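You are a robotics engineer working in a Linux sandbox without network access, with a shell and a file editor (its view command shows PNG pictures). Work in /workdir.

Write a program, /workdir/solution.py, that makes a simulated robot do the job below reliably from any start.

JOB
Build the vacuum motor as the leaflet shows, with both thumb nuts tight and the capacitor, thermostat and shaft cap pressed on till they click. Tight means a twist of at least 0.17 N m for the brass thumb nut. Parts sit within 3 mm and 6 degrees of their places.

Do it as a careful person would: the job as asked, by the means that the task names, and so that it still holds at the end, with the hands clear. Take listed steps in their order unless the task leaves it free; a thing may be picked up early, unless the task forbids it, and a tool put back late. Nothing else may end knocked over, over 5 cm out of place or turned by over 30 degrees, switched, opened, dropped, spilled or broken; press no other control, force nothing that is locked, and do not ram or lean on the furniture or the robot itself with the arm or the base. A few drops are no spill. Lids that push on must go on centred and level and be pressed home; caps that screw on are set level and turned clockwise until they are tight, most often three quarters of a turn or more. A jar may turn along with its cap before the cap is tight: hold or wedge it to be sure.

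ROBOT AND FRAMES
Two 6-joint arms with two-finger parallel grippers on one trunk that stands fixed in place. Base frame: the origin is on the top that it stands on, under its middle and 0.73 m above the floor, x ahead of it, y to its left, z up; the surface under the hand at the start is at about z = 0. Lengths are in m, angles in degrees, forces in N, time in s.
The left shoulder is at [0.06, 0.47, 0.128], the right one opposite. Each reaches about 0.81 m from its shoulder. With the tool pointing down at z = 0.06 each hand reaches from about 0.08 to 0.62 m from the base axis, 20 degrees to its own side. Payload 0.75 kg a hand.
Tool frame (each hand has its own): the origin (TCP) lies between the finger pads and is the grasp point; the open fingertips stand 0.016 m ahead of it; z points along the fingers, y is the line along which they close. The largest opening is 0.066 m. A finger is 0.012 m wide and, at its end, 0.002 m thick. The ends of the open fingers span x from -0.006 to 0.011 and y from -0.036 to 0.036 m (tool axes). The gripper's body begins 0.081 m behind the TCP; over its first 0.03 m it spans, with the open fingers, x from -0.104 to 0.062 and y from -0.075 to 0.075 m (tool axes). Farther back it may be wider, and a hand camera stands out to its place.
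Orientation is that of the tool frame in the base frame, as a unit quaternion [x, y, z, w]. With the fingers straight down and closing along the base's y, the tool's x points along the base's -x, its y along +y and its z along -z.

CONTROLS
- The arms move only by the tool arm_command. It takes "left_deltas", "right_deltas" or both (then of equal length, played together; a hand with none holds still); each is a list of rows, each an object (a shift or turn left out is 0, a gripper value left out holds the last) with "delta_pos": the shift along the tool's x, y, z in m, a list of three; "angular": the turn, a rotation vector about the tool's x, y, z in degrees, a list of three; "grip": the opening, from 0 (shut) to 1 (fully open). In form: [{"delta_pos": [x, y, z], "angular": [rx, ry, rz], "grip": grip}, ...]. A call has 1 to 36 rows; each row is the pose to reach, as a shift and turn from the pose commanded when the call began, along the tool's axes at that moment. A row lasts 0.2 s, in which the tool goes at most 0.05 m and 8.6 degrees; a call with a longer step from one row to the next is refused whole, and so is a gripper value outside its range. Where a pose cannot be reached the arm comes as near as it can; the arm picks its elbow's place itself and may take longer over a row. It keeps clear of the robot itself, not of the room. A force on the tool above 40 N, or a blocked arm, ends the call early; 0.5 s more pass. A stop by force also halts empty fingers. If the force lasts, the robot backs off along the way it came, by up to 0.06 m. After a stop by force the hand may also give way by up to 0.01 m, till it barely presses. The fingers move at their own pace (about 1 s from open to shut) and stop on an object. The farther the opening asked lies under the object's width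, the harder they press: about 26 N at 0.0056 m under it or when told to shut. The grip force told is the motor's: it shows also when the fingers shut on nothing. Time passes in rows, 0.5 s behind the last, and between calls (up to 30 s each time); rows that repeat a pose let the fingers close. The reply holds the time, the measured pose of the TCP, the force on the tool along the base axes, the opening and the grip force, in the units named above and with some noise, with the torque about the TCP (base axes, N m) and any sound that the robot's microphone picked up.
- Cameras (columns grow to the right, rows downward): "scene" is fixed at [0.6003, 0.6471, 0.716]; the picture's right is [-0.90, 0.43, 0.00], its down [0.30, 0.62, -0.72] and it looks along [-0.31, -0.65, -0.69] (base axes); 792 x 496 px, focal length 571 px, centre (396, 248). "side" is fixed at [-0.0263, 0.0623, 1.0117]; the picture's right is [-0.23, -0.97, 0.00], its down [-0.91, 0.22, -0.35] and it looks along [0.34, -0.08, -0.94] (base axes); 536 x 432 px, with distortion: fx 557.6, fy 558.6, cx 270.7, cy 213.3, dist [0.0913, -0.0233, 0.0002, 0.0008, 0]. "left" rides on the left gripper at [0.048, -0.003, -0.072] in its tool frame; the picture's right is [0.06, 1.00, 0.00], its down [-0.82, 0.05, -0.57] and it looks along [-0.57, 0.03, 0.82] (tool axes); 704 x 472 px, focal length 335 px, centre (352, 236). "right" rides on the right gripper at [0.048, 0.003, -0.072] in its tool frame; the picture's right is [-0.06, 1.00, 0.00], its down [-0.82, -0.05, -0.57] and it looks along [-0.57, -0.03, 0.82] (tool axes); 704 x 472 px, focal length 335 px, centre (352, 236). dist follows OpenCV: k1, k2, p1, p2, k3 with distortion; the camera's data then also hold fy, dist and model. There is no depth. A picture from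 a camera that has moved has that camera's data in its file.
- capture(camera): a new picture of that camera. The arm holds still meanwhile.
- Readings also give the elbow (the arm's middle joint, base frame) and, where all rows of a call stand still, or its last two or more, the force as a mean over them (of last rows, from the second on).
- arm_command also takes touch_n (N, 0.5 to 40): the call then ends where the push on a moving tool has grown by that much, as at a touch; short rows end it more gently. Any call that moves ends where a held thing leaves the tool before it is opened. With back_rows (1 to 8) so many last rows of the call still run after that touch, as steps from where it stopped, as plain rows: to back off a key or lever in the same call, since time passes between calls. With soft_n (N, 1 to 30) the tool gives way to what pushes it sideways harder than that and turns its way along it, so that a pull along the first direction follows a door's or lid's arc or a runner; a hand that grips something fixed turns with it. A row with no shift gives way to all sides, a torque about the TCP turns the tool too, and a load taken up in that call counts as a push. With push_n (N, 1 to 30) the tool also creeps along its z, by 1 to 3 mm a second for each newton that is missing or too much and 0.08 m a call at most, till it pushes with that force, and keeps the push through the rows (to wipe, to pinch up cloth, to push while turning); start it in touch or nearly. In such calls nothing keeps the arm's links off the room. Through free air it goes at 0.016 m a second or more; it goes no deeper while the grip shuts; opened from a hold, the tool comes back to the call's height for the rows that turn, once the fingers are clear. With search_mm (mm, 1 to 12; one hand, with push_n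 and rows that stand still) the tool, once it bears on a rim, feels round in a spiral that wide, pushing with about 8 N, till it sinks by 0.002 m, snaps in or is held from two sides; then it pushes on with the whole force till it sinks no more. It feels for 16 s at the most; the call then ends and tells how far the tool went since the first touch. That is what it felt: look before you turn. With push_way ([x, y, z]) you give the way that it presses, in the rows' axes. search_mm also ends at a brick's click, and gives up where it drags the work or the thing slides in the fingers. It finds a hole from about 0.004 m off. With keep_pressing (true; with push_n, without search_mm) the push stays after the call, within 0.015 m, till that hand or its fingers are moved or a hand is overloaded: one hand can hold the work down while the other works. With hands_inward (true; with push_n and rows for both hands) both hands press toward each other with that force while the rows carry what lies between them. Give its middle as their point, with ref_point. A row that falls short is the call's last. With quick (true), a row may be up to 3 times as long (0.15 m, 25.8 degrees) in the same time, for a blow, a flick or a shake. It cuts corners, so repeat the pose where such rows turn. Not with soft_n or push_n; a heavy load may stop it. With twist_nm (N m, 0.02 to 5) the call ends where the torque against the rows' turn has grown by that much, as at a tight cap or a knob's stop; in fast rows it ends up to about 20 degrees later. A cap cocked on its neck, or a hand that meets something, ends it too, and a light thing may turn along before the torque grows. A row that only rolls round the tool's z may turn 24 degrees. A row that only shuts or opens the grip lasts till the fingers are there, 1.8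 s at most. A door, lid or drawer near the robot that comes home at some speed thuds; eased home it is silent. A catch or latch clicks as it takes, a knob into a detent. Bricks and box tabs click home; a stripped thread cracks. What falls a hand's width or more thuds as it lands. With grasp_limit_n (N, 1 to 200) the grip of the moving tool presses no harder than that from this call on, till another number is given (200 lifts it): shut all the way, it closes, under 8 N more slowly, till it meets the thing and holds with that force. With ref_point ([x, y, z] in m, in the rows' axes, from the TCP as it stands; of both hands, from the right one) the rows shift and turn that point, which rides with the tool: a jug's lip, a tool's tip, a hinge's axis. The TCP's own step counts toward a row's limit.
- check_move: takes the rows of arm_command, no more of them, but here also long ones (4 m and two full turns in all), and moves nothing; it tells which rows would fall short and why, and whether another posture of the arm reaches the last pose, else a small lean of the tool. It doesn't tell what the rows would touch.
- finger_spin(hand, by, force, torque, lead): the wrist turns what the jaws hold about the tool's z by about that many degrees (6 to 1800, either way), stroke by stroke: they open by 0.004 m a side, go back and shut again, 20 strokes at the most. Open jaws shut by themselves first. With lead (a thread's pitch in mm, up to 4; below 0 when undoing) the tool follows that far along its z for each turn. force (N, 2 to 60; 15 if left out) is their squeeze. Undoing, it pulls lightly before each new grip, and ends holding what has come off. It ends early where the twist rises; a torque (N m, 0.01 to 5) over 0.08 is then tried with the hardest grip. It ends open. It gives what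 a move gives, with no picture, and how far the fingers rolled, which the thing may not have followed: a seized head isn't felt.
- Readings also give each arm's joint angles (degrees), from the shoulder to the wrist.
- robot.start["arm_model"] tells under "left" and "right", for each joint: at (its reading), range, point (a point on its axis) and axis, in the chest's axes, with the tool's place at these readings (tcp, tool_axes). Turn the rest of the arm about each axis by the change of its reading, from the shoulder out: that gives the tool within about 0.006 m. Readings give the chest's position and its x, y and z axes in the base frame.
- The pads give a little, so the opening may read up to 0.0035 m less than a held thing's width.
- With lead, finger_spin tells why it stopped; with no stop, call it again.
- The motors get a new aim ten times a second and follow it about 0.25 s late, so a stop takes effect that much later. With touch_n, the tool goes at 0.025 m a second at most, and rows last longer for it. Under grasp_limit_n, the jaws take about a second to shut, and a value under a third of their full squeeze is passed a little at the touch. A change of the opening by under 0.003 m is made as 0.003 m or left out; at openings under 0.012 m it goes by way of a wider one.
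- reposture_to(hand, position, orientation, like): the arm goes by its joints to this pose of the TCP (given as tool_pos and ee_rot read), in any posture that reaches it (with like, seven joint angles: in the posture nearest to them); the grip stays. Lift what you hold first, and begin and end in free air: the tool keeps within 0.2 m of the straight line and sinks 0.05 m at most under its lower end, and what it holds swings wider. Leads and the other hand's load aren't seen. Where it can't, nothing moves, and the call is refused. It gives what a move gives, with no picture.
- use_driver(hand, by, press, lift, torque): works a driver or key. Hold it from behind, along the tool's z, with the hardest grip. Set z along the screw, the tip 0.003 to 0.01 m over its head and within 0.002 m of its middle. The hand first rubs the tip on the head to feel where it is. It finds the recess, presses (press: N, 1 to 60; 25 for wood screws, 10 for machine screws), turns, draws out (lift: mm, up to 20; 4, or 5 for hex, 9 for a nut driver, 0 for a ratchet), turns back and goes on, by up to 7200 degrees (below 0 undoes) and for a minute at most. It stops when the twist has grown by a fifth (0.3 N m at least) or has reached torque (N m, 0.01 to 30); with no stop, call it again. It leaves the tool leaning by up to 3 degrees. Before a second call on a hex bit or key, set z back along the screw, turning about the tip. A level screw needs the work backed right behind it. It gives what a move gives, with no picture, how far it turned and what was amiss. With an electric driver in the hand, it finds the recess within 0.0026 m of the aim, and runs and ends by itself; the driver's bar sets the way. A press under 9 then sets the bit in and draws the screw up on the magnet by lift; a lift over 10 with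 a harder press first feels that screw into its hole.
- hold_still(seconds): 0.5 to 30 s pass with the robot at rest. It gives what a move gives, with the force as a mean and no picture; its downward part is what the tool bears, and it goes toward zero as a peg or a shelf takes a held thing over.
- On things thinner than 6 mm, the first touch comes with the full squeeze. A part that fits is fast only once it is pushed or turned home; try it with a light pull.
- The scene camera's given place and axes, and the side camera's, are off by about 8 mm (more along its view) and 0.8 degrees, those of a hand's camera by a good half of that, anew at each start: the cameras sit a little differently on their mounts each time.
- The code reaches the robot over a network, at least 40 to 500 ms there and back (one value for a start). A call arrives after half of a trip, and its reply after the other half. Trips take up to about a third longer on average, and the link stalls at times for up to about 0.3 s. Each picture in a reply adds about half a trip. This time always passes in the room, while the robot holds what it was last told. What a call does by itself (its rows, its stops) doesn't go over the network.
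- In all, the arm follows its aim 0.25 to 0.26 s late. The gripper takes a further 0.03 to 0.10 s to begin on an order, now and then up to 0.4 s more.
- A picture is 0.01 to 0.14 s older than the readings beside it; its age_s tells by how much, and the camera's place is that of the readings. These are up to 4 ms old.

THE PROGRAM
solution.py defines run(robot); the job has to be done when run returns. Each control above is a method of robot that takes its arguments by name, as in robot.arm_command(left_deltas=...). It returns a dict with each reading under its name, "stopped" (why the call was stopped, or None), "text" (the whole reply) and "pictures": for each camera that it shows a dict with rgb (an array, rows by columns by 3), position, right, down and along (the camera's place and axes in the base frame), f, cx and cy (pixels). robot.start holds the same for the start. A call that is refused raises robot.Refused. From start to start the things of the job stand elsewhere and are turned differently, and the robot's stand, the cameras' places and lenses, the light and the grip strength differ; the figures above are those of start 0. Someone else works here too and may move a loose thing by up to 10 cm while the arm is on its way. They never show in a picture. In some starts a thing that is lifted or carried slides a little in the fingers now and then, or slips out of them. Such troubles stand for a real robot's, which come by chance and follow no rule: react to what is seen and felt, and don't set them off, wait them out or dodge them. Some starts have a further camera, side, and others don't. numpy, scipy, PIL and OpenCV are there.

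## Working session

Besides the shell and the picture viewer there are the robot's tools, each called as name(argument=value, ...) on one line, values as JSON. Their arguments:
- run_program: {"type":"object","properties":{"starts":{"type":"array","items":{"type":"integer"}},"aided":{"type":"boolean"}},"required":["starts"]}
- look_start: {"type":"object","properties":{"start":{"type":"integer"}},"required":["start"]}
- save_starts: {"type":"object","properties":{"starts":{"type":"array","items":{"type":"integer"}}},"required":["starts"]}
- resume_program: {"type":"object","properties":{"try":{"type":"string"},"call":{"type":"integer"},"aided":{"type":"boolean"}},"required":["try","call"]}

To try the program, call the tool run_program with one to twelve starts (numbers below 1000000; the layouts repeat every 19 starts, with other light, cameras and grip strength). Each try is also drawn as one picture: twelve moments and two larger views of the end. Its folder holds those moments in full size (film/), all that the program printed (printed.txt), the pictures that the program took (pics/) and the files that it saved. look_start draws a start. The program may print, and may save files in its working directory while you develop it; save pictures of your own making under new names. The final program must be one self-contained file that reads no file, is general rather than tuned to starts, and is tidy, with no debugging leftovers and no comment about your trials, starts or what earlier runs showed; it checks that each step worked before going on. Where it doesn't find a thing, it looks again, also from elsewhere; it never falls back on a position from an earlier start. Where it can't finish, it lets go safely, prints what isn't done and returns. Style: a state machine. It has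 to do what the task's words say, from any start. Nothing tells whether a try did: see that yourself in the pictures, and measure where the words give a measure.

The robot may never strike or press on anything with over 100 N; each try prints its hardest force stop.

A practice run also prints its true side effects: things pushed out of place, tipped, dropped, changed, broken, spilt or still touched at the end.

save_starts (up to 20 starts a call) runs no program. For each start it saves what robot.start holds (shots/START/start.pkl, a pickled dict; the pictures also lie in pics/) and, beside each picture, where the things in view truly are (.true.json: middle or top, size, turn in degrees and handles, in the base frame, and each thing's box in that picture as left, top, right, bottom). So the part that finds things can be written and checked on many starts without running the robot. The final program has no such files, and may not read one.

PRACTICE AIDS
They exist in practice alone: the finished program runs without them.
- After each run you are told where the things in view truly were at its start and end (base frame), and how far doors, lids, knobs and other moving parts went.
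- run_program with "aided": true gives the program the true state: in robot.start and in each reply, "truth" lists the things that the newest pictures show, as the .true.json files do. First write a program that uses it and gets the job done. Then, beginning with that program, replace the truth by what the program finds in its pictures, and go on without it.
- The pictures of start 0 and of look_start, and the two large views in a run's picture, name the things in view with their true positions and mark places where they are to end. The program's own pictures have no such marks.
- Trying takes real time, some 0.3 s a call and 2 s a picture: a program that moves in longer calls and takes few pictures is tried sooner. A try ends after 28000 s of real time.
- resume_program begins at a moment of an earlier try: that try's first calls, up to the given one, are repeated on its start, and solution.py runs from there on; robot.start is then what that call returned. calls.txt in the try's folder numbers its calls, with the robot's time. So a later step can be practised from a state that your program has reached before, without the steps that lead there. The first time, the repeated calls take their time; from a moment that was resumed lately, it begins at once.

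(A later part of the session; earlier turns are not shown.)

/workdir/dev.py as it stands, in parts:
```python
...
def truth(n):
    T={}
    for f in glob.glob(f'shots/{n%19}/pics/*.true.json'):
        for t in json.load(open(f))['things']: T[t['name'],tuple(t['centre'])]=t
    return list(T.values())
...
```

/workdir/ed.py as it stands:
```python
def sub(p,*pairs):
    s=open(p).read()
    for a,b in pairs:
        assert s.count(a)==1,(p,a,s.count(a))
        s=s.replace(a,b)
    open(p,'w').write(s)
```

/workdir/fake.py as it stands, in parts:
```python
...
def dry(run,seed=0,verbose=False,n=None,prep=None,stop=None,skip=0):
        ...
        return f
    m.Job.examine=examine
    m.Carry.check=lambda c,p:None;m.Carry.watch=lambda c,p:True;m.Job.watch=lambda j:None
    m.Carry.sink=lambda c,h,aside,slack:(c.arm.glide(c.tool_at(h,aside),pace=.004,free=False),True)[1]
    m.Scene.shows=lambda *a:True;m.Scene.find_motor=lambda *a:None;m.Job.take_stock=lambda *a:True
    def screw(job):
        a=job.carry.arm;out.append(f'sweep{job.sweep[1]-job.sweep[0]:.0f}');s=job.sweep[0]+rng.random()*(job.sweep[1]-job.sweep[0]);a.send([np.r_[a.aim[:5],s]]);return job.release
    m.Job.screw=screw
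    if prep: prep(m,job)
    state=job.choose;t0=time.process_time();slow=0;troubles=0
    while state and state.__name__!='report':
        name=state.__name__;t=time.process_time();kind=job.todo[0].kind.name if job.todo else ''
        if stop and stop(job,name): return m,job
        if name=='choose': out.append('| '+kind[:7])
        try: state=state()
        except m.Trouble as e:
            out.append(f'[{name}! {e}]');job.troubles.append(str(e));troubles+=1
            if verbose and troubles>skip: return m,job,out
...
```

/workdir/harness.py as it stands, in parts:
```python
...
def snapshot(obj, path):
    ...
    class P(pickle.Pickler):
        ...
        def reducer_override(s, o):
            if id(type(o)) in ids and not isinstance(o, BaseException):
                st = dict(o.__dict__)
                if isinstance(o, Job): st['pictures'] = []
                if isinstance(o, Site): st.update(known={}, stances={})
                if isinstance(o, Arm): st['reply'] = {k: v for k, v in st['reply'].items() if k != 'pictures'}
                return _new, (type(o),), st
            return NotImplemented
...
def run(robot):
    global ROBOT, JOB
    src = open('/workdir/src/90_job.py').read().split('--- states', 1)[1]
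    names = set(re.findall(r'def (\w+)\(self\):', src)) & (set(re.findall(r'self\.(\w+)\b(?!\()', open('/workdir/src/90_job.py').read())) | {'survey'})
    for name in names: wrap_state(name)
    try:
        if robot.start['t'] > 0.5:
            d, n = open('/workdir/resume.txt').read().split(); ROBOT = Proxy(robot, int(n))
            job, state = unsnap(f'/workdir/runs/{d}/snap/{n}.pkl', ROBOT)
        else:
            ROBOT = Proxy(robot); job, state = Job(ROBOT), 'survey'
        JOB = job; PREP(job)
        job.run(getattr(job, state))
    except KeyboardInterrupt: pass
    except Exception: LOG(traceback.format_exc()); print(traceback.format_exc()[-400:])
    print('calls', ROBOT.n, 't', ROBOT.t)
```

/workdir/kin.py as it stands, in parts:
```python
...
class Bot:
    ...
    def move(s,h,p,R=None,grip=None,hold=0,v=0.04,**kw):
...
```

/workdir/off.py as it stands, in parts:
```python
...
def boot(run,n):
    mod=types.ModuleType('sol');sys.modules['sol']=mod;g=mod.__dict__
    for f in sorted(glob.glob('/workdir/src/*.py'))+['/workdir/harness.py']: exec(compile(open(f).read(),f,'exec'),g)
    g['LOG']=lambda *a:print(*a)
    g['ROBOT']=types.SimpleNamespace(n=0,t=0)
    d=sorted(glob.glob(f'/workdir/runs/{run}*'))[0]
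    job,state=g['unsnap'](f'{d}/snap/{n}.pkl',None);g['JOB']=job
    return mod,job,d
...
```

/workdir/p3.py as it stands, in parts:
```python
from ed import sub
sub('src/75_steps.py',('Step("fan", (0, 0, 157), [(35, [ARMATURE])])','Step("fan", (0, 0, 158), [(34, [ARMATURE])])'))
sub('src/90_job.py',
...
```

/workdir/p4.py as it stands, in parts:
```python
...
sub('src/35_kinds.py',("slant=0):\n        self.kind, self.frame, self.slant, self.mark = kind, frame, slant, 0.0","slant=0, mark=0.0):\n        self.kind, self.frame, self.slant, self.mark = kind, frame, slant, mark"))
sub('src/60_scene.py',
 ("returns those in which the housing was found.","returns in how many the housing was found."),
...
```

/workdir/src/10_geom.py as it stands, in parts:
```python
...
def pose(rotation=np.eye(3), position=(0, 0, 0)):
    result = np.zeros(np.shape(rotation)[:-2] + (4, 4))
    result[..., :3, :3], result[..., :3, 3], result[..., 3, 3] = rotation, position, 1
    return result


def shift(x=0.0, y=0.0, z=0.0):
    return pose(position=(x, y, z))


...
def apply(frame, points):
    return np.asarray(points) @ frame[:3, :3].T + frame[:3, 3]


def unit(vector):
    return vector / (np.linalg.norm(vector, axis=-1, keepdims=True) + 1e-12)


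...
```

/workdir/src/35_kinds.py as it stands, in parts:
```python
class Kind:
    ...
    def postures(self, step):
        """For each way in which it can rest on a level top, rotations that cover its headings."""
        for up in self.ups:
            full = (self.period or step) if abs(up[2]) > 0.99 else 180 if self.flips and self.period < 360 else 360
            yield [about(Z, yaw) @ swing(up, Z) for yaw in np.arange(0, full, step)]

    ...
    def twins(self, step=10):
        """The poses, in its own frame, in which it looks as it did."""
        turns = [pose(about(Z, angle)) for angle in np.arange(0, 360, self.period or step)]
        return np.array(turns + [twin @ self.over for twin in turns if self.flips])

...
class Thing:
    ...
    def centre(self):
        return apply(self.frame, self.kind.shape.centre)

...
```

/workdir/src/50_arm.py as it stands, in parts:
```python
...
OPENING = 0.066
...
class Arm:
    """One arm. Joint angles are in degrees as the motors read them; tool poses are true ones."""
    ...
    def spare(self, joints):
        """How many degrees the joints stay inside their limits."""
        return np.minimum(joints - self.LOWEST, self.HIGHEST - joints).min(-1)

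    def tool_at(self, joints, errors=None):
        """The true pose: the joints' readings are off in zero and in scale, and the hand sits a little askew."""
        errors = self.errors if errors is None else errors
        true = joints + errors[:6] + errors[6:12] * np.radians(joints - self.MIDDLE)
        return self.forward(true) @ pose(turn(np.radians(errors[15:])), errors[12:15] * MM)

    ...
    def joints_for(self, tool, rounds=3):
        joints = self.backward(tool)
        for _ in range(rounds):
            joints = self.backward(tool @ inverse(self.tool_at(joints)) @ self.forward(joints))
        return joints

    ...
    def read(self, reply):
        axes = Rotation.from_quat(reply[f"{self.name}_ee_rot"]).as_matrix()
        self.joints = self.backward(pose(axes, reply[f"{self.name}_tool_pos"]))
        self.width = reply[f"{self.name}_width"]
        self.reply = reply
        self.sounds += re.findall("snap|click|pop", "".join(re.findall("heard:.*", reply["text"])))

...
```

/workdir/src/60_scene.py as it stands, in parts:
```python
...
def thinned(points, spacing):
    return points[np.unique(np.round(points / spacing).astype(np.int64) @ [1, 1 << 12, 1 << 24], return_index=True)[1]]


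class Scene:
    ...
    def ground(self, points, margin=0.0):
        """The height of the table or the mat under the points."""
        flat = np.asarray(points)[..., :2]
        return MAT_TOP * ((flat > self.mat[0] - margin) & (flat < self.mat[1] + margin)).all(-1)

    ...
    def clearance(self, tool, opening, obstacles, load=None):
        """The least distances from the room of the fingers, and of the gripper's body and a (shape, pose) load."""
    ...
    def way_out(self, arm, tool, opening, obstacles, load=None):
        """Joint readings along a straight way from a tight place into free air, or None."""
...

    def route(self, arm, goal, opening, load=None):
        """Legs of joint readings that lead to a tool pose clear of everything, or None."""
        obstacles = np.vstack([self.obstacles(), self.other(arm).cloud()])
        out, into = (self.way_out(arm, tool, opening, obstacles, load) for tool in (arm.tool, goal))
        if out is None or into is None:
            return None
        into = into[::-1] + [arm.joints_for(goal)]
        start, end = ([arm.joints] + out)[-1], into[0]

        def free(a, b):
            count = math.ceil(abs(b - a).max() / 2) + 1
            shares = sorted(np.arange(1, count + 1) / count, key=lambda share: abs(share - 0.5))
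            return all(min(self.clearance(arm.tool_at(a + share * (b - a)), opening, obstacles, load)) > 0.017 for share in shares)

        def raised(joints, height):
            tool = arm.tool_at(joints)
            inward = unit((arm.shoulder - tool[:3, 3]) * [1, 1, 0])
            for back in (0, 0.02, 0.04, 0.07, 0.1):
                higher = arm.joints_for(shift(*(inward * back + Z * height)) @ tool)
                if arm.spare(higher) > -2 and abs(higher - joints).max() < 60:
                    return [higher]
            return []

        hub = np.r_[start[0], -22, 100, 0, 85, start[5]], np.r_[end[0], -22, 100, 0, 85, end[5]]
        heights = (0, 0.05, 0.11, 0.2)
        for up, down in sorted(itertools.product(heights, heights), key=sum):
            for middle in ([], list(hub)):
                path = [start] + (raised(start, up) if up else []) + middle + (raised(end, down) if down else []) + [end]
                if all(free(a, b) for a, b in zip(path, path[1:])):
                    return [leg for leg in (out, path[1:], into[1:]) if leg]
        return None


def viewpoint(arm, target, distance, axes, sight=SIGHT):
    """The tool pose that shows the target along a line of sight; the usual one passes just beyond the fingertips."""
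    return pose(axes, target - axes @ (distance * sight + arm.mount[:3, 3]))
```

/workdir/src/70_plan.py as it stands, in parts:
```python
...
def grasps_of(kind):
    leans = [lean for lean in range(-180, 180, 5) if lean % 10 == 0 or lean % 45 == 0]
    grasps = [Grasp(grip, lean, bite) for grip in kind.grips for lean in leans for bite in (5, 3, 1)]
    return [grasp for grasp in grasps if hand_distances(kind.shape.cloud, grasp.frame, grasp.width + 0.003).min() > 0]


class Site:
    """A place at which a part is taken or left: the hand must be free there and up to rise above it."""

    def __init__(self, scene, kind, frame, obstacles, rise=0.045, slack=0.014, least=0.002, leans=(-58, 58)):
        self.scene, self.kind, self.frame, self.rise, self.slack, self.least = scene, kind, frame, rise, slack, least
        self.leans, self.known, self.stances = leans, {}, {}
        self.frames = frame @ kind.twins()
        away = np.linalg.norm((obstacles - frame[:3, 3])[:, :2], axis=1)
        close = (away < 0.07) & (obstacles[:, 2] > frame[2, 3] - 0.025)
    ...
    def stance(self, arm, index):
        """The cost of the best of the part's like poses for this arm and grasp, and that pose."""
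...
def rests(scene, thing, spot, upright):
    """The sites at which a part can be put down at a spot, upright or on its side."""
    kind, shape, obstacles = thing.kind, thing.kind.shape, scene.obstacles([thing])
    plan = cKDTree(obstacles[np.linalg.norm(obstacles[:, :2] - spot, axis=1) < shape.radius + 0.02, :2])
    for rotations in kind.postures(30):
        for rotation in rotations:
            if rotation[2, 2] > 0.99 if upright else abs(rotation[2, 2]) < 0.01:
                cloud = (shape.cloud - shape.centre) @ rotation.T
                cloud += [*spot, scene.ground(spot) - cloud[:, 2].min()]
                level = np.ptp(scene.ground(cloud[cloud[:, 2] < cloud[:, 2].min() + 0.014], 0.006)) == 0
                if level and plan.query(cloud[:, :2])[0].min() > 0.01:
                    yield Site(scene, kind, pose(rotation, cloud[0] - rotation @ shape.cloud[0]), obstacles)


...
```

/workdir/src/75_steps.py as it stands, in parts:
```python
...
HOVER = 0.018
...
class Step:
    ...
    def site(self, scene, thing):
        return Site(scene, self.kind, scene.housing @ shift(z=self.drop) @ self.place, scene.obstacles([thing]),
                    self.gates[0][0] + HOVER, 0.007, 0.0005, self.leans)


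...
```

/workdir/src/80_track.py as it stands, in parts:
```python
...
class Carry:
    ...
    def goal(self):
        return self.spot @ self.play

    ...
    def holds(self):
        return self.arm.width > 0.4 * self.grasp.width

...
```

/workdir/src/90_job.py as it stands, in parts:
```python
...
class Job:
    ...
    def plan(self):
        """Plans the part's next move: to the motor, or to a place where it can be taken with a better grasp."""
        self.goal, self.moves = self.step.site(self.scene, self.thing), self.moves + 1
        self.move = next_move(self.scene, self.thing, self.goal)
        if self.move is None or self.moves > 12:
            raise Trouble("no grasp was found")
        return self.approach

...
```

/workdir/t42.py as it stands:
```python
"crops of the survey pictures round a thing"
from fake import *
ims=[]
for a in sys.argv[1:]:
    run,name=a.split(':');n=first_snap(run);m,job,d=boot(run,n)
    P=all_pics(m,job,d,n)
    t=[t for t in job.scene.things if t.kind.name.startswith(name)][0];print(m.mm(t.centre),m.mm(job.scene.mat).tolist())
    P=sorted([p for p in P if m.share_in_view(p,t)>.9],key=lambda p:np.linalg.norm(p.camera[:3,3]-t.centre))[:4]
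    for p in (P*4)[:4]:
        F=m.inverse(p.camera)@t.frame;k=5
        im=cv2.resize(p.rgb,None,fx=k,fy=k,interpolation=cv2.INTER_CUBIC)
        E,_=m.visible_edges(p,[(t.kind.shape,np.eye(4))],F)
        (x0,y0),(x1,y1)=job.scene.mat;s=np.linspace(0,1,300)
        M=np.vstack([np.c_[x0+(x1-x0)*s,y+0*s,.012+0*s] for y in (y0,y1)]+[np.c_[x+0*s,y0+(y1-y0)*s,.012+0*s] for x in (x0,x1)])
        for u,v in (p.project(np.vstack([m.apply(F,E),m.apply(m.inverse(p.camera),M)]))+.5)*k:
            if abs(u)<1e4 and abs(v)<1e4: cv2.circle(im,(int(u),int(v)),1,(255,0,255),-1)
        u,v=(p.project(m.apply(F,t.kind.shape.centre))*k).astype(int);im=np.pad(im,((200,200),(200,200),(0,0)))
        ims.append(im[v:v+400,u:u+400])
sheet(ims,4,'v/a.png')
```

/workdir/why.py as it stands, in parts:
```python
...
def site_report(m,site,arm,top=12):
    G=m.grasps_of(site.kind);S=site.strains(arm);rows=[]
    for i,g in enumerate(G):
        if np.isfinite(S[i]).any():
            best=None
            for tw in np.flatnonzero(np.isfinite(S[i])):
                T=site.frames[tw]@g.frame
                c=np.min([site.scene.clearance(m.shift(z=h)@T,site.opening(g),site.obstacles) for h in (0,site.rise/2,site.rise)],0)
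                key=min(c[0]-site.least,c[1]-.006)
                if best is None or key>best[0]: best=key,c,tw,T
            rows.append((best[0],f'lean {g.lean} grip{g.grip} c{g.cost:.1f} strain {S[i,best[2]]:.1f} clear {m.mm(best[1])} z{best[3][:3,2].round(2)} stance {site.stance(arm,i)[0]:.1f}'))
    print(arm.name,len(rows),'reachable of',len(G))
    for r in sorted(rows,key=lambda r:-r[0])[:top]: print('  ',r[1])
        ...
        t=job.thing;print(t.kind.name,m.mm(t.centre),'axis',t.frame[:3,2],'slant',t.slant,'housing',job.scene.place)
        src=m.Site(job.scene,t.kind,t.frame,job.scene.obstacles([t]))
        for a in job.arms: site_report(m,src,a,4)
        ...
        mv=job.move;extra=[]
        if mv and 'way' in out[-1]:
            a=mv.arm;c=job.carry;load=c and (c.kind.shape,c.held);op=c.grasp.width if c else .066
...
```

View /workdir/v/a.png

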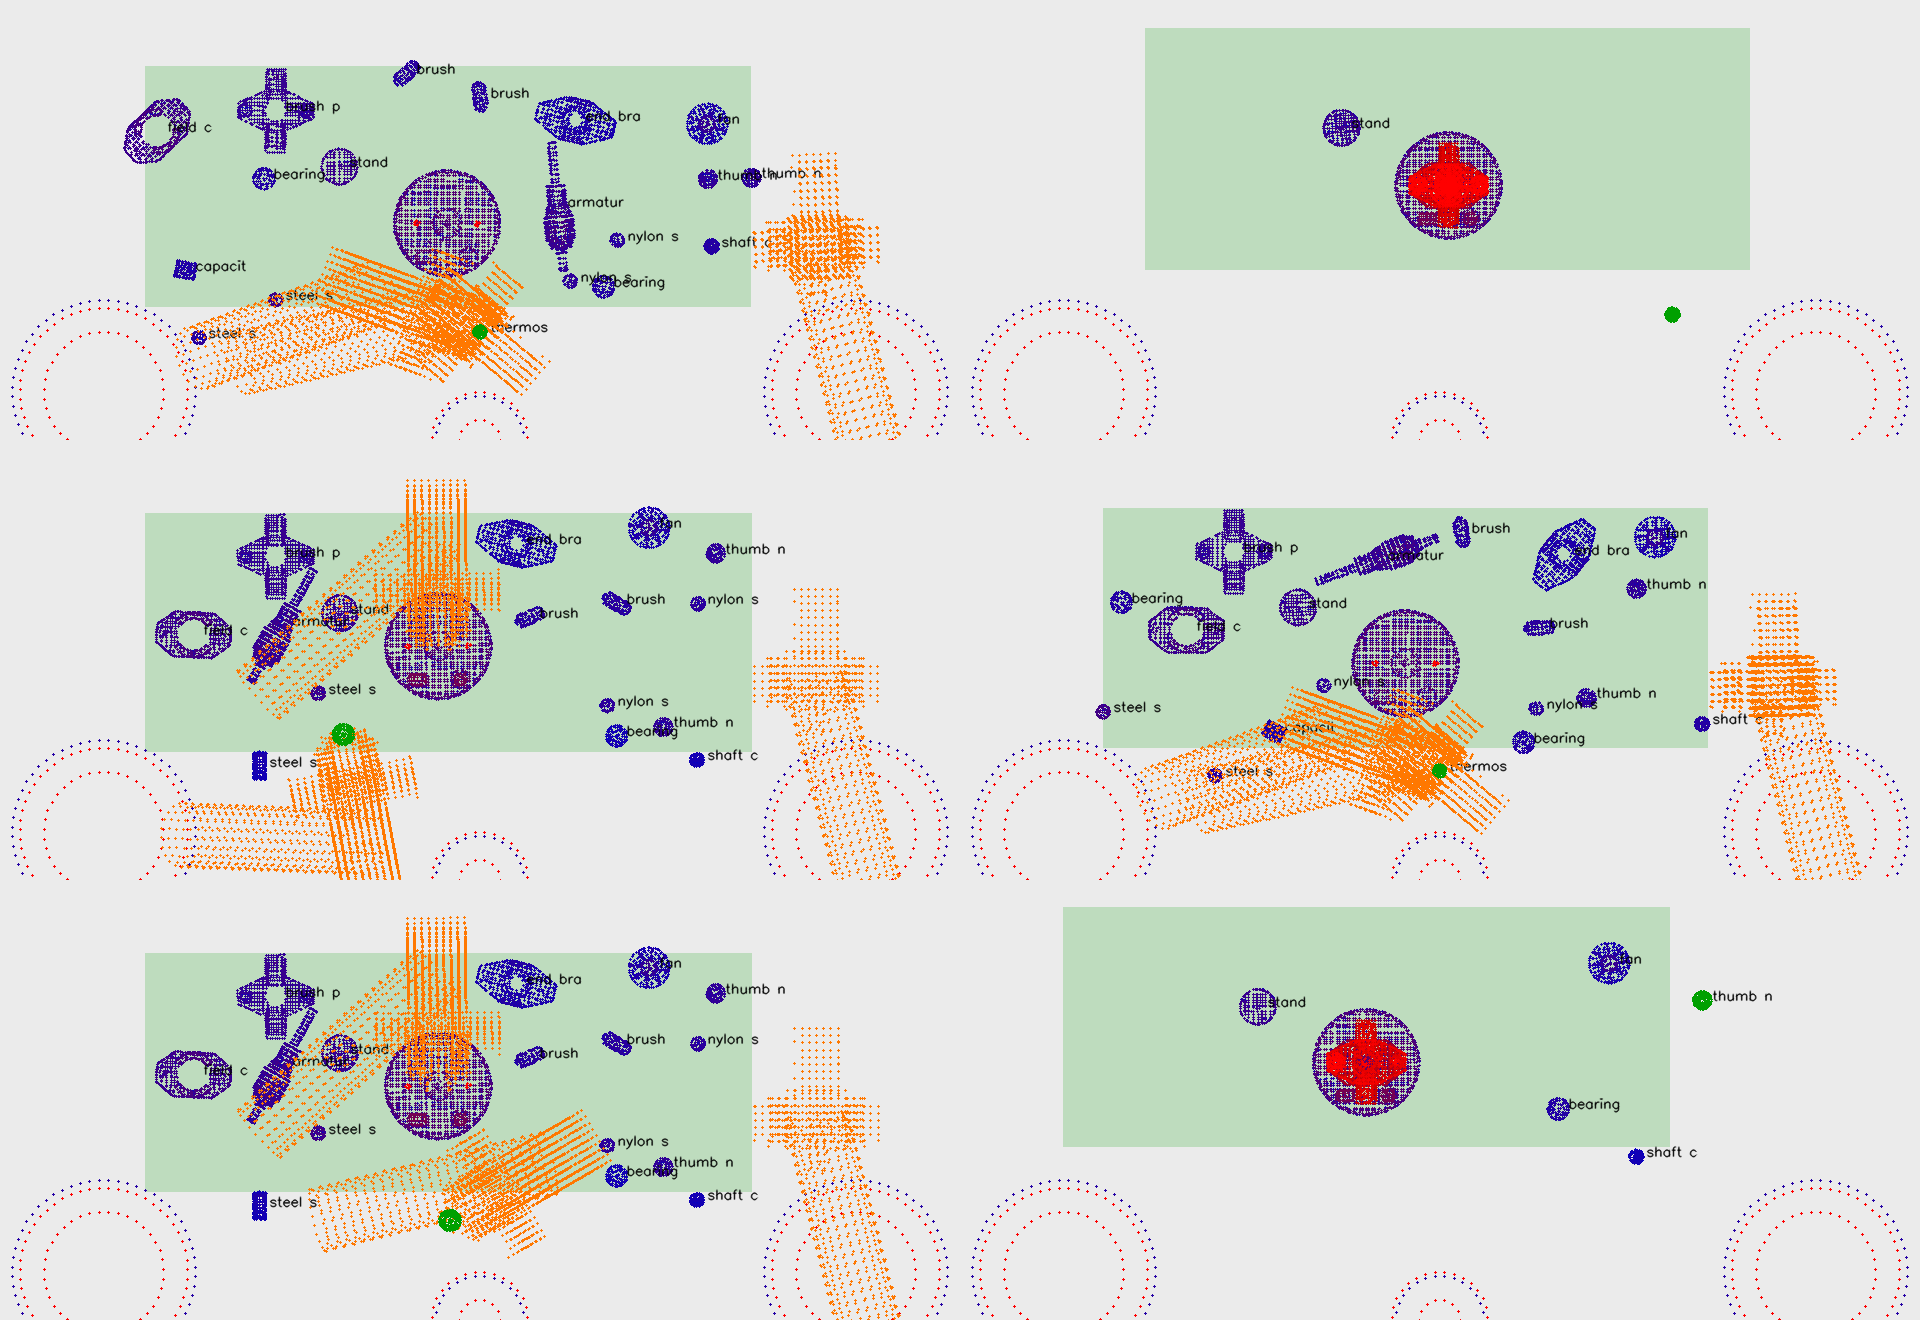

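```bash
cd /workdir && python3 - <<'E'
s=open('src/70_plan.py').read()
head=s[:s.index('class Site:')]
body='''def round_about(obstacles, place):
    """The obstacles that matter to a hand at a place; the farther ones are thinned out."""
    away = np.linalg.norm(obstacles[:, :2] - place[:2], axis=1)
    close = (away < 0.07) & (obstacles[:, 2] > place[2] - 0.025)
    return np.vstack([obstacles[close], thinned(obstacles[~close & (away < 0.26)], 0.008)])


class Site:
    """A place at which a part is taken or left: the hand must be free there and up to rise above it.

    A choice is the index of an arm and a grasp. Its cost is a hopeful guess until it has been settled.
    """

    def __init__(self, scene, kind, frame, obstacles, rise=0.045, slack=0.014, least=0.002, leans=(-58, 58), roll=168):
        self.scene, self.kind, self.frame, self.obstacles = scene, kind, frame, obstacles
        self.rise, self.slack, self.least = rise, slack, least
        self.choices, self.frames, self.stances = choices_for(kind, *scene.arms), frame @ kind.twins(), {}
        tools = self.frames @ np.array([grasp.frame for grasp in grasps_of(kind)])[:, None]
        self.strains = np.vstack([self.strains_of(arm, tools, leans, roll) for arm in scene.arms])
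        self.costs = self.strains.min(1) + 0.4

    def opening(self, grasp):
        return min(grasp.width + self.slack, OPENING)

    def strains_of(self, arm, tools, leans, roll):
        """For each grasp and each of the part's like poses, how awkward it is for the arm; infinite if out of reach."""
        lean, askew = np.degrees(np.arctan2(-tools[..., 2, 0], -tools[..., 2, 2])), abs(tools[..., 2, 1])
        usable = (lean > leans[0] - 2) & (lean < leans[1] + 2) & (askew < 0.55)
        joints = arm.joints_for(np.array([tools[usable], shift(z=self.rise) @ tools[usable]]), 1)
        spare, (twist, _, rolled) = arm.spare(joints).min(0), abs(joints[0, :, 3:].T)
        strains = 2 * askew + abs(lean - 12) / 80 + np.where(usable, 0, np.inf)
        strains[usable] += np.where((spare > 2) & (rolled < roll), 4 / np.maximum(spare, 1) + twist / 120 + rolled / 500, np.inf)
        return strains.astype(np.float32)

    def settle(self, choice):
        """Finds the best of the part's like poses for a choice, and its true cost; returns whether that was news."""
        if choice in self.stances:
            return False
        (arm, grasp), strains = self.choices[choice], self.strains[choice]
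        self.costs[choice], self.stances[choice] = np.inf, None
        for twin in np.argsort(strains):
            if strains[twin] + 0.4 < self.costs[choice]:
                tool = self.frames[twin] @ grasp.frame
                cost, over = strains[twin] + self.crowding(tool, grasp), shift(z=self.rise) @ tool
                if cost < self.costs[choice]:
                    cost += 2 * (self.scene.way_out(arm, over, self.opening(grasp), self.obstacles) is None)
                if cost < self.costs[choice]:
                    self.costs[choice], self.stances[choice] = cost, self.frames[twin]
        return True

    def crowding(self, tool, grasp):
        fingers = body = 1.0
        for height in np.linspace(0, self.rise, 2 + int(self.rise / 0.04)):
            fingers, body = np.minimum((fingers, body), self.scene.clearance(shift(z=height) @ tool, self.opening(grasp), self.obstacles))
            if fingers < self.least - 0.0015 or body < 0.003:
                return math.inf
        return 0.002 / (fingers - self.least + 0.002) + 0.006 / body + 3 * (fingers < self.least or body < 0.006)


class Move:
    """One arm takes a part at one site and leaves it at another."""

    def __init__(self, source, choice, target):
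        self.source, self.choice, self.target = source, choice, target
        self.arm, self.grasp = source.choices[choice]
        self.start, self.end = source.stances.get(choice), target.stances.get(choice)
        self.cost = self.grasp.cost + source.costs[choice] + target.costs[choice]


def hopeful_chain(source, stops, goal, dislikes):
    """The cheapest moves from the source to the goal, by the costs as they are known so far."""
    sites = [goal] + stops
    costs, onward = np.array([site.costs for site in sites]), np.r_[0, np.full(len(stops), np.inf)]
    for _ in range(4):
        in_hand = dislikes + (costs + onward[:, None]).min(0)
        onward[1:] = (costs[1:] + in_hand).min(1)
    chain, site = [], source
    while site is not goal and (site.costs + in_hand).min() < np.inf:
        choice = (site.costs + in_hand).argmin()
        chain.append(Move(site, choice, sites[(costs[:, choice] + onward).argmin()]))
        site = chain[-1].target
    return chain


def best_chain(source, stops, goal):
    """Settles the costs along the hopeful chain until it holds; grasps like those that have failed cost more."""
    dislikes = np.array([grasp.cost + 0.7 * sum(used is arm and abs(failed.lean - grasp.lean) < 12 for used, failed in source.scene.failed)
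                         for arm, grasp in source.choices], np.float32)
    while True:
        chain = hopeful_chain(source, stops, goal, dislikes)
        ends = [(site, move.choice) for move in chain for site in (move.source, move.target)]
        if not any(site.settle(choice) for site, choice in ends[-1:] + ends):
            return chain


def free_spots(scene, thing, obstacles, count=5):
    """Places on the bench with the most room for the part and for the hand, not near each other."""
    grid = np.mgrid[0.10:0.46:0.012, -0.36:0.36:0.012].reshape(2, -1).T
    room, elbowroom = (cKDTree(points[:, :2]).query(grid)[0] for points in (obstacles, obstacles[obstacles[:, 2] > 0.1]))
    edge = abs(np.minimum(grid - scene.mat[0], scene.mat[1] - grid).min(1))
    reach = np.min([np.linalg.norm(grid - arm.shoulder[:2], axis=1) for arm in scene.arms], 0)
    size = min(thing.kind.shape.radius, 0.05)
    worth = np.minimum(room - size, 0.055) - 0.06 * abs(grid[:, 1]) + 0.2 * np.minimum(reach - 0.3, 0) + np.minimum(elbowroom - 0.1, 0) / 2
    worth[(edge < size + 0.012) | (room < size + 0.012)] = -np.inf
    spots = []
    while len(spots) < count and worth.max() > -np.inf:
        spots.append(grid[worth.argmax()])
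        worth[np.linalg.norm(grid - spots[-1], axis=1) < 0.09] = -np.inf
    return spots


def rests(scene, kind, spot, obstacles):
    """The sites at which a part can be put down at a spot, upright or on its side."""
    shape, obstacles = kind.shape, round_about(obstacles, np.r_[spot, 0])
    plan = cKDTree(obstacles[:, :2])
    for rotation in itertools.chain(*kind.postures(30)):
        cloud = (shape.cloud - shape.centre) @ rotation.T
        cloud += [*spot, scene.ground(spot) - cloud[:, 2].min()]
        level = np.ptp(scene.ground(cloud[cloud[:, 2] < cloud[:, 2].min() + 0.014], 0.006)) == 0
        if rotation[2, 2] > -0.01 and level and plan.query(cloud[::4, :2])[0].min() > 0.01:
            site = Site(scene, kind, pose(rotation, cloud[0] - rotation @ shape.cloud[0]), obstacles)
            site.costs[:] += 0
            yield site


def next_move(scene, thing, goal):
    """The move that takes a part to its goal or, if no grasp suits both ends, to a better resting place."""
    obstacles = scene.obstacles([thing])
    source = Site(scene, thing.kind, thing.frame, round_about(obstacles, thing.frame[:3, 3]))
    chain = best_chain(source, [], goal)
    if not chain or chain[0].cost > goal.costs.min() + 3:
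        stops = [site for spot in free_spots(scene, thing, obstacles) for site in rests(scene, thing.kind, spot, obstacles)]
        chain = best_chain(source, stops, goal)
    return chain[0] if chain else None
'''
body=body.replace('''            site = Site(scene, kind, pose(rotation, cloud[0] - rotation @ shape.cloud[0]), obstacles)
            site.costs[:] += 0
            yield site
''','''            yield Site(scene, kind, pose(rotation, cloud[0] - rotation @ shape.cloud[0]), obstacles)
''').replace("choices_for(kind, *scene.arms)","list(itertools.product(scene.arms, grasps_of(kind)))")
open('src/70_plan.py','w').write(head+body)
from ed import sub
sub('src/75_steps.py',('''        return Site(scene, self.kind, scene.housing @ shift(z=self.drop) @ self.place, scene.obstacles([thing]),
                    self.gates[0][0] + HOVER, 0.007, 0.0005, self.leans)''',
'''        frame = scene.housing @ shift(z=self.drop) @ self.place
        return Site(scene, self.kind, frame, round_about(scene.obstacles([thing]), frame[:3, 3]),
                    self.gates[0][0] + HOVER, 0.007, 0.0005, self.leans, 110 if self.ending == "screw" else 168)'''))
s=open('src/60_scene.py').read()
a=s.index('    def route(self');b=s.index('def viewpoint')
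s=s[:a]+'''    def route(self, arm, goal, opening, load=None):
        """Legs of joint readings that lead to a tool pose clear of everything, or None."""
        obstacles = np.vstack([self.obstacles(), self.other(arm).cloud()])
        out, into = (self.way_out(arm, tool, opening, obstacles, load) or [] for tool in (arm.tool, goal))
        into = into[::-1] + [arm.joints_for(goal)]
        start, end = ([arm.joints] + out)[-1], into[0]
        nooks = [(tool[:3, 3], min(self.clearance(tool, opening, obstacles, load))) for tool in map(arm.tool_at, (start, end))]
        if nooks[1][1] < 0.002:
            return None

        def clear(joints):
            tool = arm.tool_at(joints)
            needed = min(room - 0.002 + 0.08 * np.linalg.norm(tool[:3, 3] - place) for place, room in nooks)
            return min(self.clearance(tool, opening, obstacles, load)) > min(needed, 0.017)

        def free(a, b):
            count = math.ceil(abs(b - a).max() / 1.5) + 1
            return all(clear(a + share * (b - a)) for share in sorted(np.arange(1, count + 1) / count, key=lambda share: abs(share - 0.5)))

        def raised(joints, height):
            tool = arm.tool_at(joints)
            inward = unit((arm.shoulder - tool[:3, 3]) * [1, 1, 0])
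            for back in (0, 0.02, 0.04, 0.07, 0.1) if height else ():
                higher = arm.joints_for(shift(*(inward * back + Z * height)) @ tool)
                if arm.spare(higher) > -2 and abs(higher - joints).max() < 60:
                    return [higher]
            return []

        hubs = [np.r_[joints[0], -22, 100, 0, 85, joints[5]] for joints in (start, end)]
        plain = ([start] + raised(start, up) + middle + raised(end, down) + [end]
                 for up, down in sorted(itertools.product((0, 0.05, 0.11, 0.2), repeat=2), key=sum) for middle in ([], hubs))
        path = next((path for path in plain if all(map(free, path, path[1:]))), None) or groped(start, end, hubs, free)
        return path and [leg for leg in (out, path[1:], into[1:]) if leg]


def groped(start, end, hubs, free):
    """A path through joint space, or None: trees of free steps grow from both ends until they meet."""
    chance, trees, weights = np.random.default_rng(0), ([[start]], [[end]]), np.array([1, 1, 1, 0.5, 0.5, 0.3])

    def nearest(tree, joints):
        return tree[np.linalg.norm((np.array([branch[-1] for branch in tree]) - joints) * weights, axis=1).argmin()]

    for attempt in range(3000):
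        side = attempt % 2
        middle = (start, end)[side] + chance.random() * (hubs[chance.integers(2)] - (start, end)[side])
        aim = np.clip(middle + chance.normal(size=6) * 12 / weights, Arm.LOWEST + 3, Arm.HIGHEST - 3)
        branch = nearest(trees[side], aim)
        joints = branch[-1] + (aim - branch[-1]) * min(1, chance.choice((3, 12)) / np.linalg.norm((aim - branch[-1]) * weights))
        if free(branch[-1], joints):
            trees[side].append(branch + [joints])
            other = nearest(trees[1 - side], joints)
            if free(joints, other[-1]):
                steps, path = (branch + [joints] + other[::-1])[::1 - 2 * side], [start]
                while len(steps) > 1:
                    steps = steps[next((k for k in range(len(steps) - 1, 1, -1) if free(steps[0], steps[k])), 1):]
                    path.append(steps[0])
                return path
    return None


'''+s[b:]
open('src/60_scene.py','w').write(s)
sub('harness.py',("if isinstance(o, Site): st.update(known={}, stances={})","if isinstance(o, Site): st.update(strains=None, choices=None, stances={}, obstacles=None)"))
sub('fake.py',("    if prep: prep(m,job)\n","""    _g=m.groped
    def groped(*a): t=time.process_time();p=_g(*a);out.append(f'RRT{p and len(p)}:{time.process_time()-t:.0f}s');return p
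    m.groped=groped
    for t in job.scene.things:
        if not t.slant and job.scene.ground(t.centre)>0 and t.centre[2]<.012: t.frame=m.shift(z=.012)@t.frame
    if prep: prep(m,job)
"""))
E
cat > ff.sh <<'E'
#!/bin/bash
# ff.sh seed runs...
s=$1; shift; printf '%s\n' "$@" | OMP_NUM_THREADS=1 timeout 570 xargs -P2 -n1 python3 fake.py $s 2>&1 | sed 's/| thermos/|T/g;s/| capacit/|C/g;s/| bearing/|B/g;s/| steel s/|S/g;s/| field c/|F/g;s/| armatur/|A/g;s/| brush p/|P/g;s/| brush/|b/g;s/| nylon s/|n/g;s/| end bra/|E/g;s/| thumb n/|N/g;s/| fan/|f/g;s/| shaft c/|c/g'
E
chmod +x ff.sh; ./ff.sh 1 032_start{0,1,3,4,5,6,7,8,9,10,11,12}
```

```text
032_start1 1 cpu36 sim814 |T l-90 l-45 l10* |C l40 l10* |B r50* |S l-40* |S l20* |F l10* |A l90 l50* |P l10* |b r0* |b [plan! no grasp was found] |b [plan! no grasp was found] |b [plan! no grasp was found] |b [plan! no grasp was found] |b [plan! no grasp was found]
032_start0 1 cpu49 sim1129 |T l60 l10* |C l50 l10* |B l50*(6) |S l30* |S l20* |F l10* |A l90 l50* |P l20* |b r0* |b r20 r10* RRT4:0s |n l-70 <plan 8s> l50* |n r10* |E r10* |N r10 l0* sweep114 |N r0* sweep119 |B r10* |f r10* |c r10*
032_start3 1 cpu37 sim1136 |T l-45 l10* |C l50 l10* |B l40* |S l20* |S l30* |F l0* |A l50* |P l10* |b l0* |b r10 l10* |n l45* |n r20* |E r40* |N r10 l0* sweep124 |N r140(8) r60 l0* sweep74 |B l20* |f r45* |c r30*
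032_start4 1 cpu36 sim1017 |T l45 r10* |C l-90 <plan 9s> l50 r10* |B r40* |S r20* |S r45* |F l30* |A r50* |P l10 r10* |b r10* r0* |b r0* |n r10* |n r10* |E r10* |N r0* sweep84 |N r0* sweep119 |B r10* |f r10* |c r0*
032_start6 1 cpu37 sim1113 |T l45 l10* |C l45 l10* |B l40* |S l30* |S l20* |F l0* |A l100 r45* |P l10* |b l10* |b l30* |n l20* |n l0* |E l10* |N r10 l0* sweep124 |N r10 l0* sweep79 |B l10* |f r30* |c r45 l10*
032_start5 1 cpu57 sim1138 |T l-40 l10* |C l-40 l90 <plan 7s> l-90 l-90 l-40 l10* |B l40* |S l30* |S l30* l30* |F l0* |A l-50* |P l10* |b r10* |b r10 l10* |n l10* |n r10* |E r20* |N r10 l0* RRT3:1s sweep114 |N r0* sweep109 |B l10* |f r20* |c r20*
032_start7 1 cpu35 sim1002 |T l-45 l10* |C l50 l10* |B l40* |S l20* |S l-40* |F l0* |A r50* |P l10* |b l20* |b l10* |n l10* |n r10* |E r20* |N r10 RRT3:1s l0* RRT4:0s sweep114 |N r0* sweep119 |B l10* |f r20* |c r20*
032_start8 1 cpu30 sim994 |T l60 l10* |C l50 l10* |B r50* |S l30* |S l20* |F l10* |A l-80 l40* |P l20* |b r10* |b r10* |n r20* |n r10* |E r10* |N l0* sweep114 |N r0* sweep124 |B l45* |f r10* |c r10*
032_start10 1 cpu41 sim1086 |T l60 l10* |C l45 RRT4:1s l10* |B l40* |S l20* |S l50* |F l0* |A l100 l50* |P l10* |b r20* |b r10 l0* |n l30* |n r10* |E r20* |N r10 l0* sweep114 |N r10 l0* sweep89 |B r20* |f r20* |c r20*
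032_start11 1 cpu32 sim1139 |T l45 l10* |C l-50 l10* |B l-40* |S l20* |S l20* |F l0* [bring! the other hand finds no view] |F l-180* [release! the way is out of reach] |A l100 l50* |P l10* |b r10* |b r30* |n l20* |n r10* |E r20* |N r10 l0* RRT3:0s sweep114 |N r0* sweep114 |B r20* |f r20* |c r20*
032_start12 1 cpu29 sim1002 |T l50 l10* |C l-45 l10* |B r50*(6) |S l20* |S l20* |F l10* |A l-50* |P l20* |b l10* |b r10* |n r20* |n r10* |E r10* |N r10 l0* sweep114 |N r0* sweep114 |B r20* |f r20* |c r10*
032_start9 1 cpu141 sim1514 |T l100 <plan 8s> l50 l10* |C l100 <plan 6s> r90(6) r90 <plan 7s> r90 <plan 7s> r90 <plan 7s> r90 <plan 8s> r90(6) r90 <plan 6s> r90 <plan 7s> r90 <plan 7s> r90 <plan 7s> r90 <plan 7s> [plan! no grasp was found] r90(6) <plan 7s> |C r-90(7) r-90 r50 l10* |B l40* |S l20* |S l20* |F l0* |A l100 l50* |P l10* |b l0* |b r10 l0* |n l10* |n r20* |E l20* |N l0* sweep119 |N r10 l0* sweep89 |B l10* |f r45* |c r30*
```

```bash
cd /workdir && python3 - <<'E'
from ed import sub
sub('src/70_plan.py',
("return 0.002 / (fingers - self.least + 0.002) + 0.006 / body + 3 * (fingers < self.least or body < 0.006)","return 0.002 / (fingers - self.least + 0.002) + 0.003 / body + (0.006 / body) ** 3"),
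("def best_chain(source, stops, goal):","def best_chain(source, stops, goal, toll):"),
('''"""Settles the costs along the hopeful chain until it holds; grasps like those that have failed cost more."""''','''"""Settles the costs along the hopeful chain until it holds. Each move costs a toll, and more if its like has failed."""'''),
("    dislikes = np.array([grasp.cost + 0.7 * sum(used is arm and abs(failed.lean - grasp.lean) < 12 for used, failed in source.scene.failed)\n                         for arm, grasp in source.choices], np.float32)",
 "    failures = [sum(used is arm and abs(failed.lean - grasp.lean) < 12 for used, failed in source.scene.failed) for arm, grasp in source.choices]\n    dislikes = np.float32([toll + grasp.cost for _, grasp in source.choices]) + np.float32(failures)"),
("def next_move(scene, thing, goal):","def next_move(scene, thing, goal, toll):"),
("    source = Site(scene, thing.kind, thing.frame, round_about(obstacles, thing.frame[:3, 3]))\n    chain = best_chain(source, [], goal)",
 "    sunk = 0 if thing.slant else scene.ground(thing.centre) - apply(thing.frame, thing.kind.shape.cloud)[:, 2].min()\n    source = Site(scene, thing.kind, shift(z=np.clip(sunk, -0.004, 0.012)) @ thing.frame, round_about(obstacles, thing.frame[:3, 3]))\n    chain = best_chain(source, [], goal, toll)"),
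("chain = best_chain(source, stops, goal)","chain = best_chain(source, stops, goal, toll)"),
("goal.costs.min() + 3:","goal.costs.min() + 3 + toll:"))
sub('src/90_job.py',("next_move(self.scene, self.thing, self.goal)","next_move(self.scene, self.thing, self.goal, 0.4 * self.moves)"))
sub('why.py',("src=m.Site(job.scene,t.kind,t.frame,job.scene.obstacles([t]))","src=m.Site(job.scene,t.kind,t.frame,m.round_about(job.scene.obstacles([t]),t.centre))"),
("S=site.strains(arm);","k0=len(G)*site.scene.arms.index(arm);S=site.strains[k0:k0+len(G)];"),
("stance {site.stance(arm,i)[0]:.1f}","cost {site.costs[k0+i]:.1f}"),("if mv and 'way' in out[-1]:","if mv and 'view' in out[-1]: extra=[a.cloud() for a in job.arms]\n        if mv and 'no way' in out[-1]:"))
E
python3 why.py 1 032_start1 032_start11 2>&1 | cut -c1-200; python3 t42.py 032_start1:brush >/dev/null; python3 why.py 1 032_start1 032_start11 >/dev/null
```

```text
032_start1 | brush r0* | brush [plan! no grasp was found]
brush [461.8  -0.3  12.4] axis [-0.56 -0.14  0.82] slant 48 housing [267.04  -9.12 -89.53]
left 78 reachable of 240
   lean 10 grip(-9, 12, 0, 16) c0.7 strain 1.8 clear [-5.5 10.1] z[ 0.54 -0.03 -0.84] cost 2.2
   lean -10 grip(-9, 12, 180, 16) c0.7 strain 2.0 clear [-5.5  8. ] z[ 0.54 -0.03 -0.84] cost 2.4
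   lean 20 grip(-9, 12, 0, 16) c0.7 strain 1.6 clear [-5.6 13.4] z[ 0.5  -0.2  -0.84] cost 2.0
   lean -20 grip(-9, 12, 180, 16) c0.7 strain 2.0 clear [-5.6 12.4] z[ 0.5  -0.2  -0.84] cost 2.4
right 24 reachable of 240
   lean -10 grip(-9, 12, 180, 16) c0.7 strain 1.7 clear [-5.5  8. ] z[ 0.54 -0.03 -0.84] cost 2.1
   lean 0 grip(-9, 12, 180, 16) c0.7 strain 1.6 clear [-6.2  5.8] z[ 0.56  0.14 -0.82] cost 2.0
   lean 10 grip(-9, 12, 180, 16) c0.7 strain 1.8 clear [-6.8  5.8] z[ 0.56  0.31 -0.77] cost 2.2
   lean -10 grip(-9, 12, 180, 16) c0.3 strain 1.7 clear [-7.2  8. ] z[ 0.54 -0.03 -0.84] cost 2.1
goal
left 84 reachable of 240
   lean 0 grip(-9, 12, 0, 16) c0.7 strain 0.8 clear [ 6.4 29.4] z[-0. -0. -1.] cost 1.2
   lean 0 grip(-9, 12, 180, 16) c0.7 strain 1.2 clear [ 6.4 27.4] z[ 0.  0. -1.] cost 1.6
right 96 reachable of 240
   lean 0 grip(-9, 12, 0, 16) c0.7 strain 0.6 clear [ 6.4 29.4] z[-0. -0. -1.] cost 1.0
   lean 0 grip(-9, 12, 180, 16) c0.7 strain 0.5 clear [ 6.4 27.4] z[ 0.  0. -1.] cost 0.9
032_start11 l30* | field c l0* [bring! the other hand finds no view]
field coil [390.6 407.2  31.1] axis [ 0. -0.  1.] slant 0 housing [267.6   40.48 -90.02]
left 78 reachable of 120
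   lean 0 grip(0, 22, 90, 55.4) c0.7 strain 1.9 clear [23.4 40. ] z[-0.  0. -1.] cost 0.7
   lean 10 grip(0, 22, 90, 55.4) c0.7 strain 0.2 clear [22.6 40. ] z[ 0.15 -0.07 -0.99] cost 0.6
   lean -10 grip(0, 22, 90, 55.4) c0.7 strain 1.3 clear [22.6 40. ] z[ 0.15 -0.07 -0.99] cost 0.8
   lean 20 grip(0, 22, 90, 55.4) c0.7 strain 0.5 clear [21.8 40. ] z[ 0.31 -0.14 -0.94] cost 0.9
right 0 reachable of 120
goal
left 78 reachable of 120
   lean 0 grip(0, 22, 90, 55.4) c0.7 strain 0.4 clear [21.4 20. ] z[-0. -0. -1.] cost 0.8
   lean 0 grip(0, 22, 90, 55.4) c0.3 strain 0.4 clear [19.4 18. ] z[-0. -0. -1.] cost 0.8
right 72 reachable of 120
   lean -10 grip(0, 22, 90, 55.4) c0.7 strain 0.9 clear [26.2 15.9] z[ 0.    0.17 -0.98] cost 1.3
   lean 50 grip(0, 22, 90, 55.4) c0.7 strain 1.5 clear [24.6 14.6] z[ 0.    0.77 -0.64] cost 1.9
```

View /workdir/v/a.png

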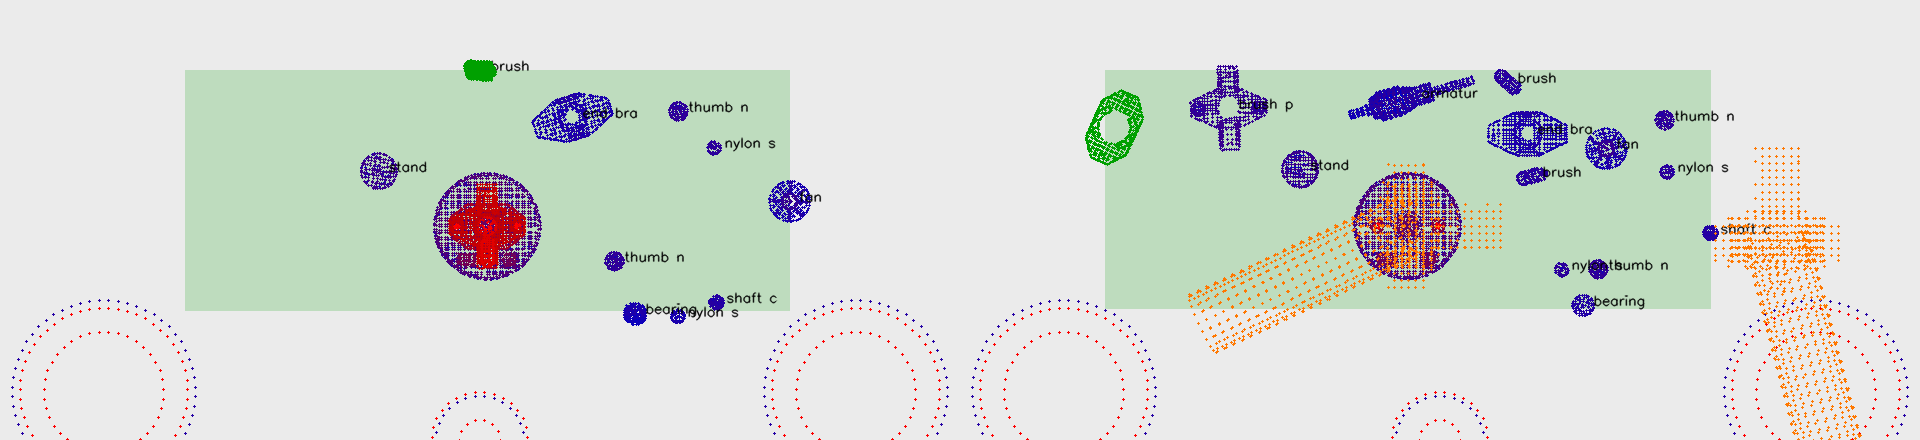

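```bash
cd /workdir && sed -i 's/t=\[t for t in job.scene.things if t.kind.name.startswith(name)\]\[0\]/t=max([t for t in job.scene.things if t.kind.name==name or t.kind.name.startswith(name) and name!="brush"],key=lambda t:t.slant)/' t42.py && python3 t42.py 032_start1:brush && python3 - <<'E'
from dev import *
for t in truth(1):
    if 'brush' in t['name']: print(t)
E
```

```text
[461.8  -0.3  12.4] [[162.5, -387.0], [461.6, 368.7]]
{'name': 'brush plate', 'centre': [0.41, 0.205, 0.029], 'size': [0.094, 0.104, 0.034], 'yaw': -90.0, 'tilt': 0, 'foot_top_z': [0.012, 0.046], 'box': [504, 176, 556, 224]}
{'name': 'carbon brush', 'centre': [0.454, -0.006, 0.021], 'size': [0.016, 0.036, 0.018], 'yaw': -5.0, 'tilt': 0, 'foot_top_z': [0.012, 0.03], 'box': [284, 237, 319, 260]}
{'name': 'carbon brush', 'centre': [0.306, -0.125, 0.021], 'size': [0.016, 0.036, 0.018], 'yaw': -165.0, 'tilt': 0, 'foot_top_z': [0.012, 0.03], 'box': [127, 83, 181, 110]}
```

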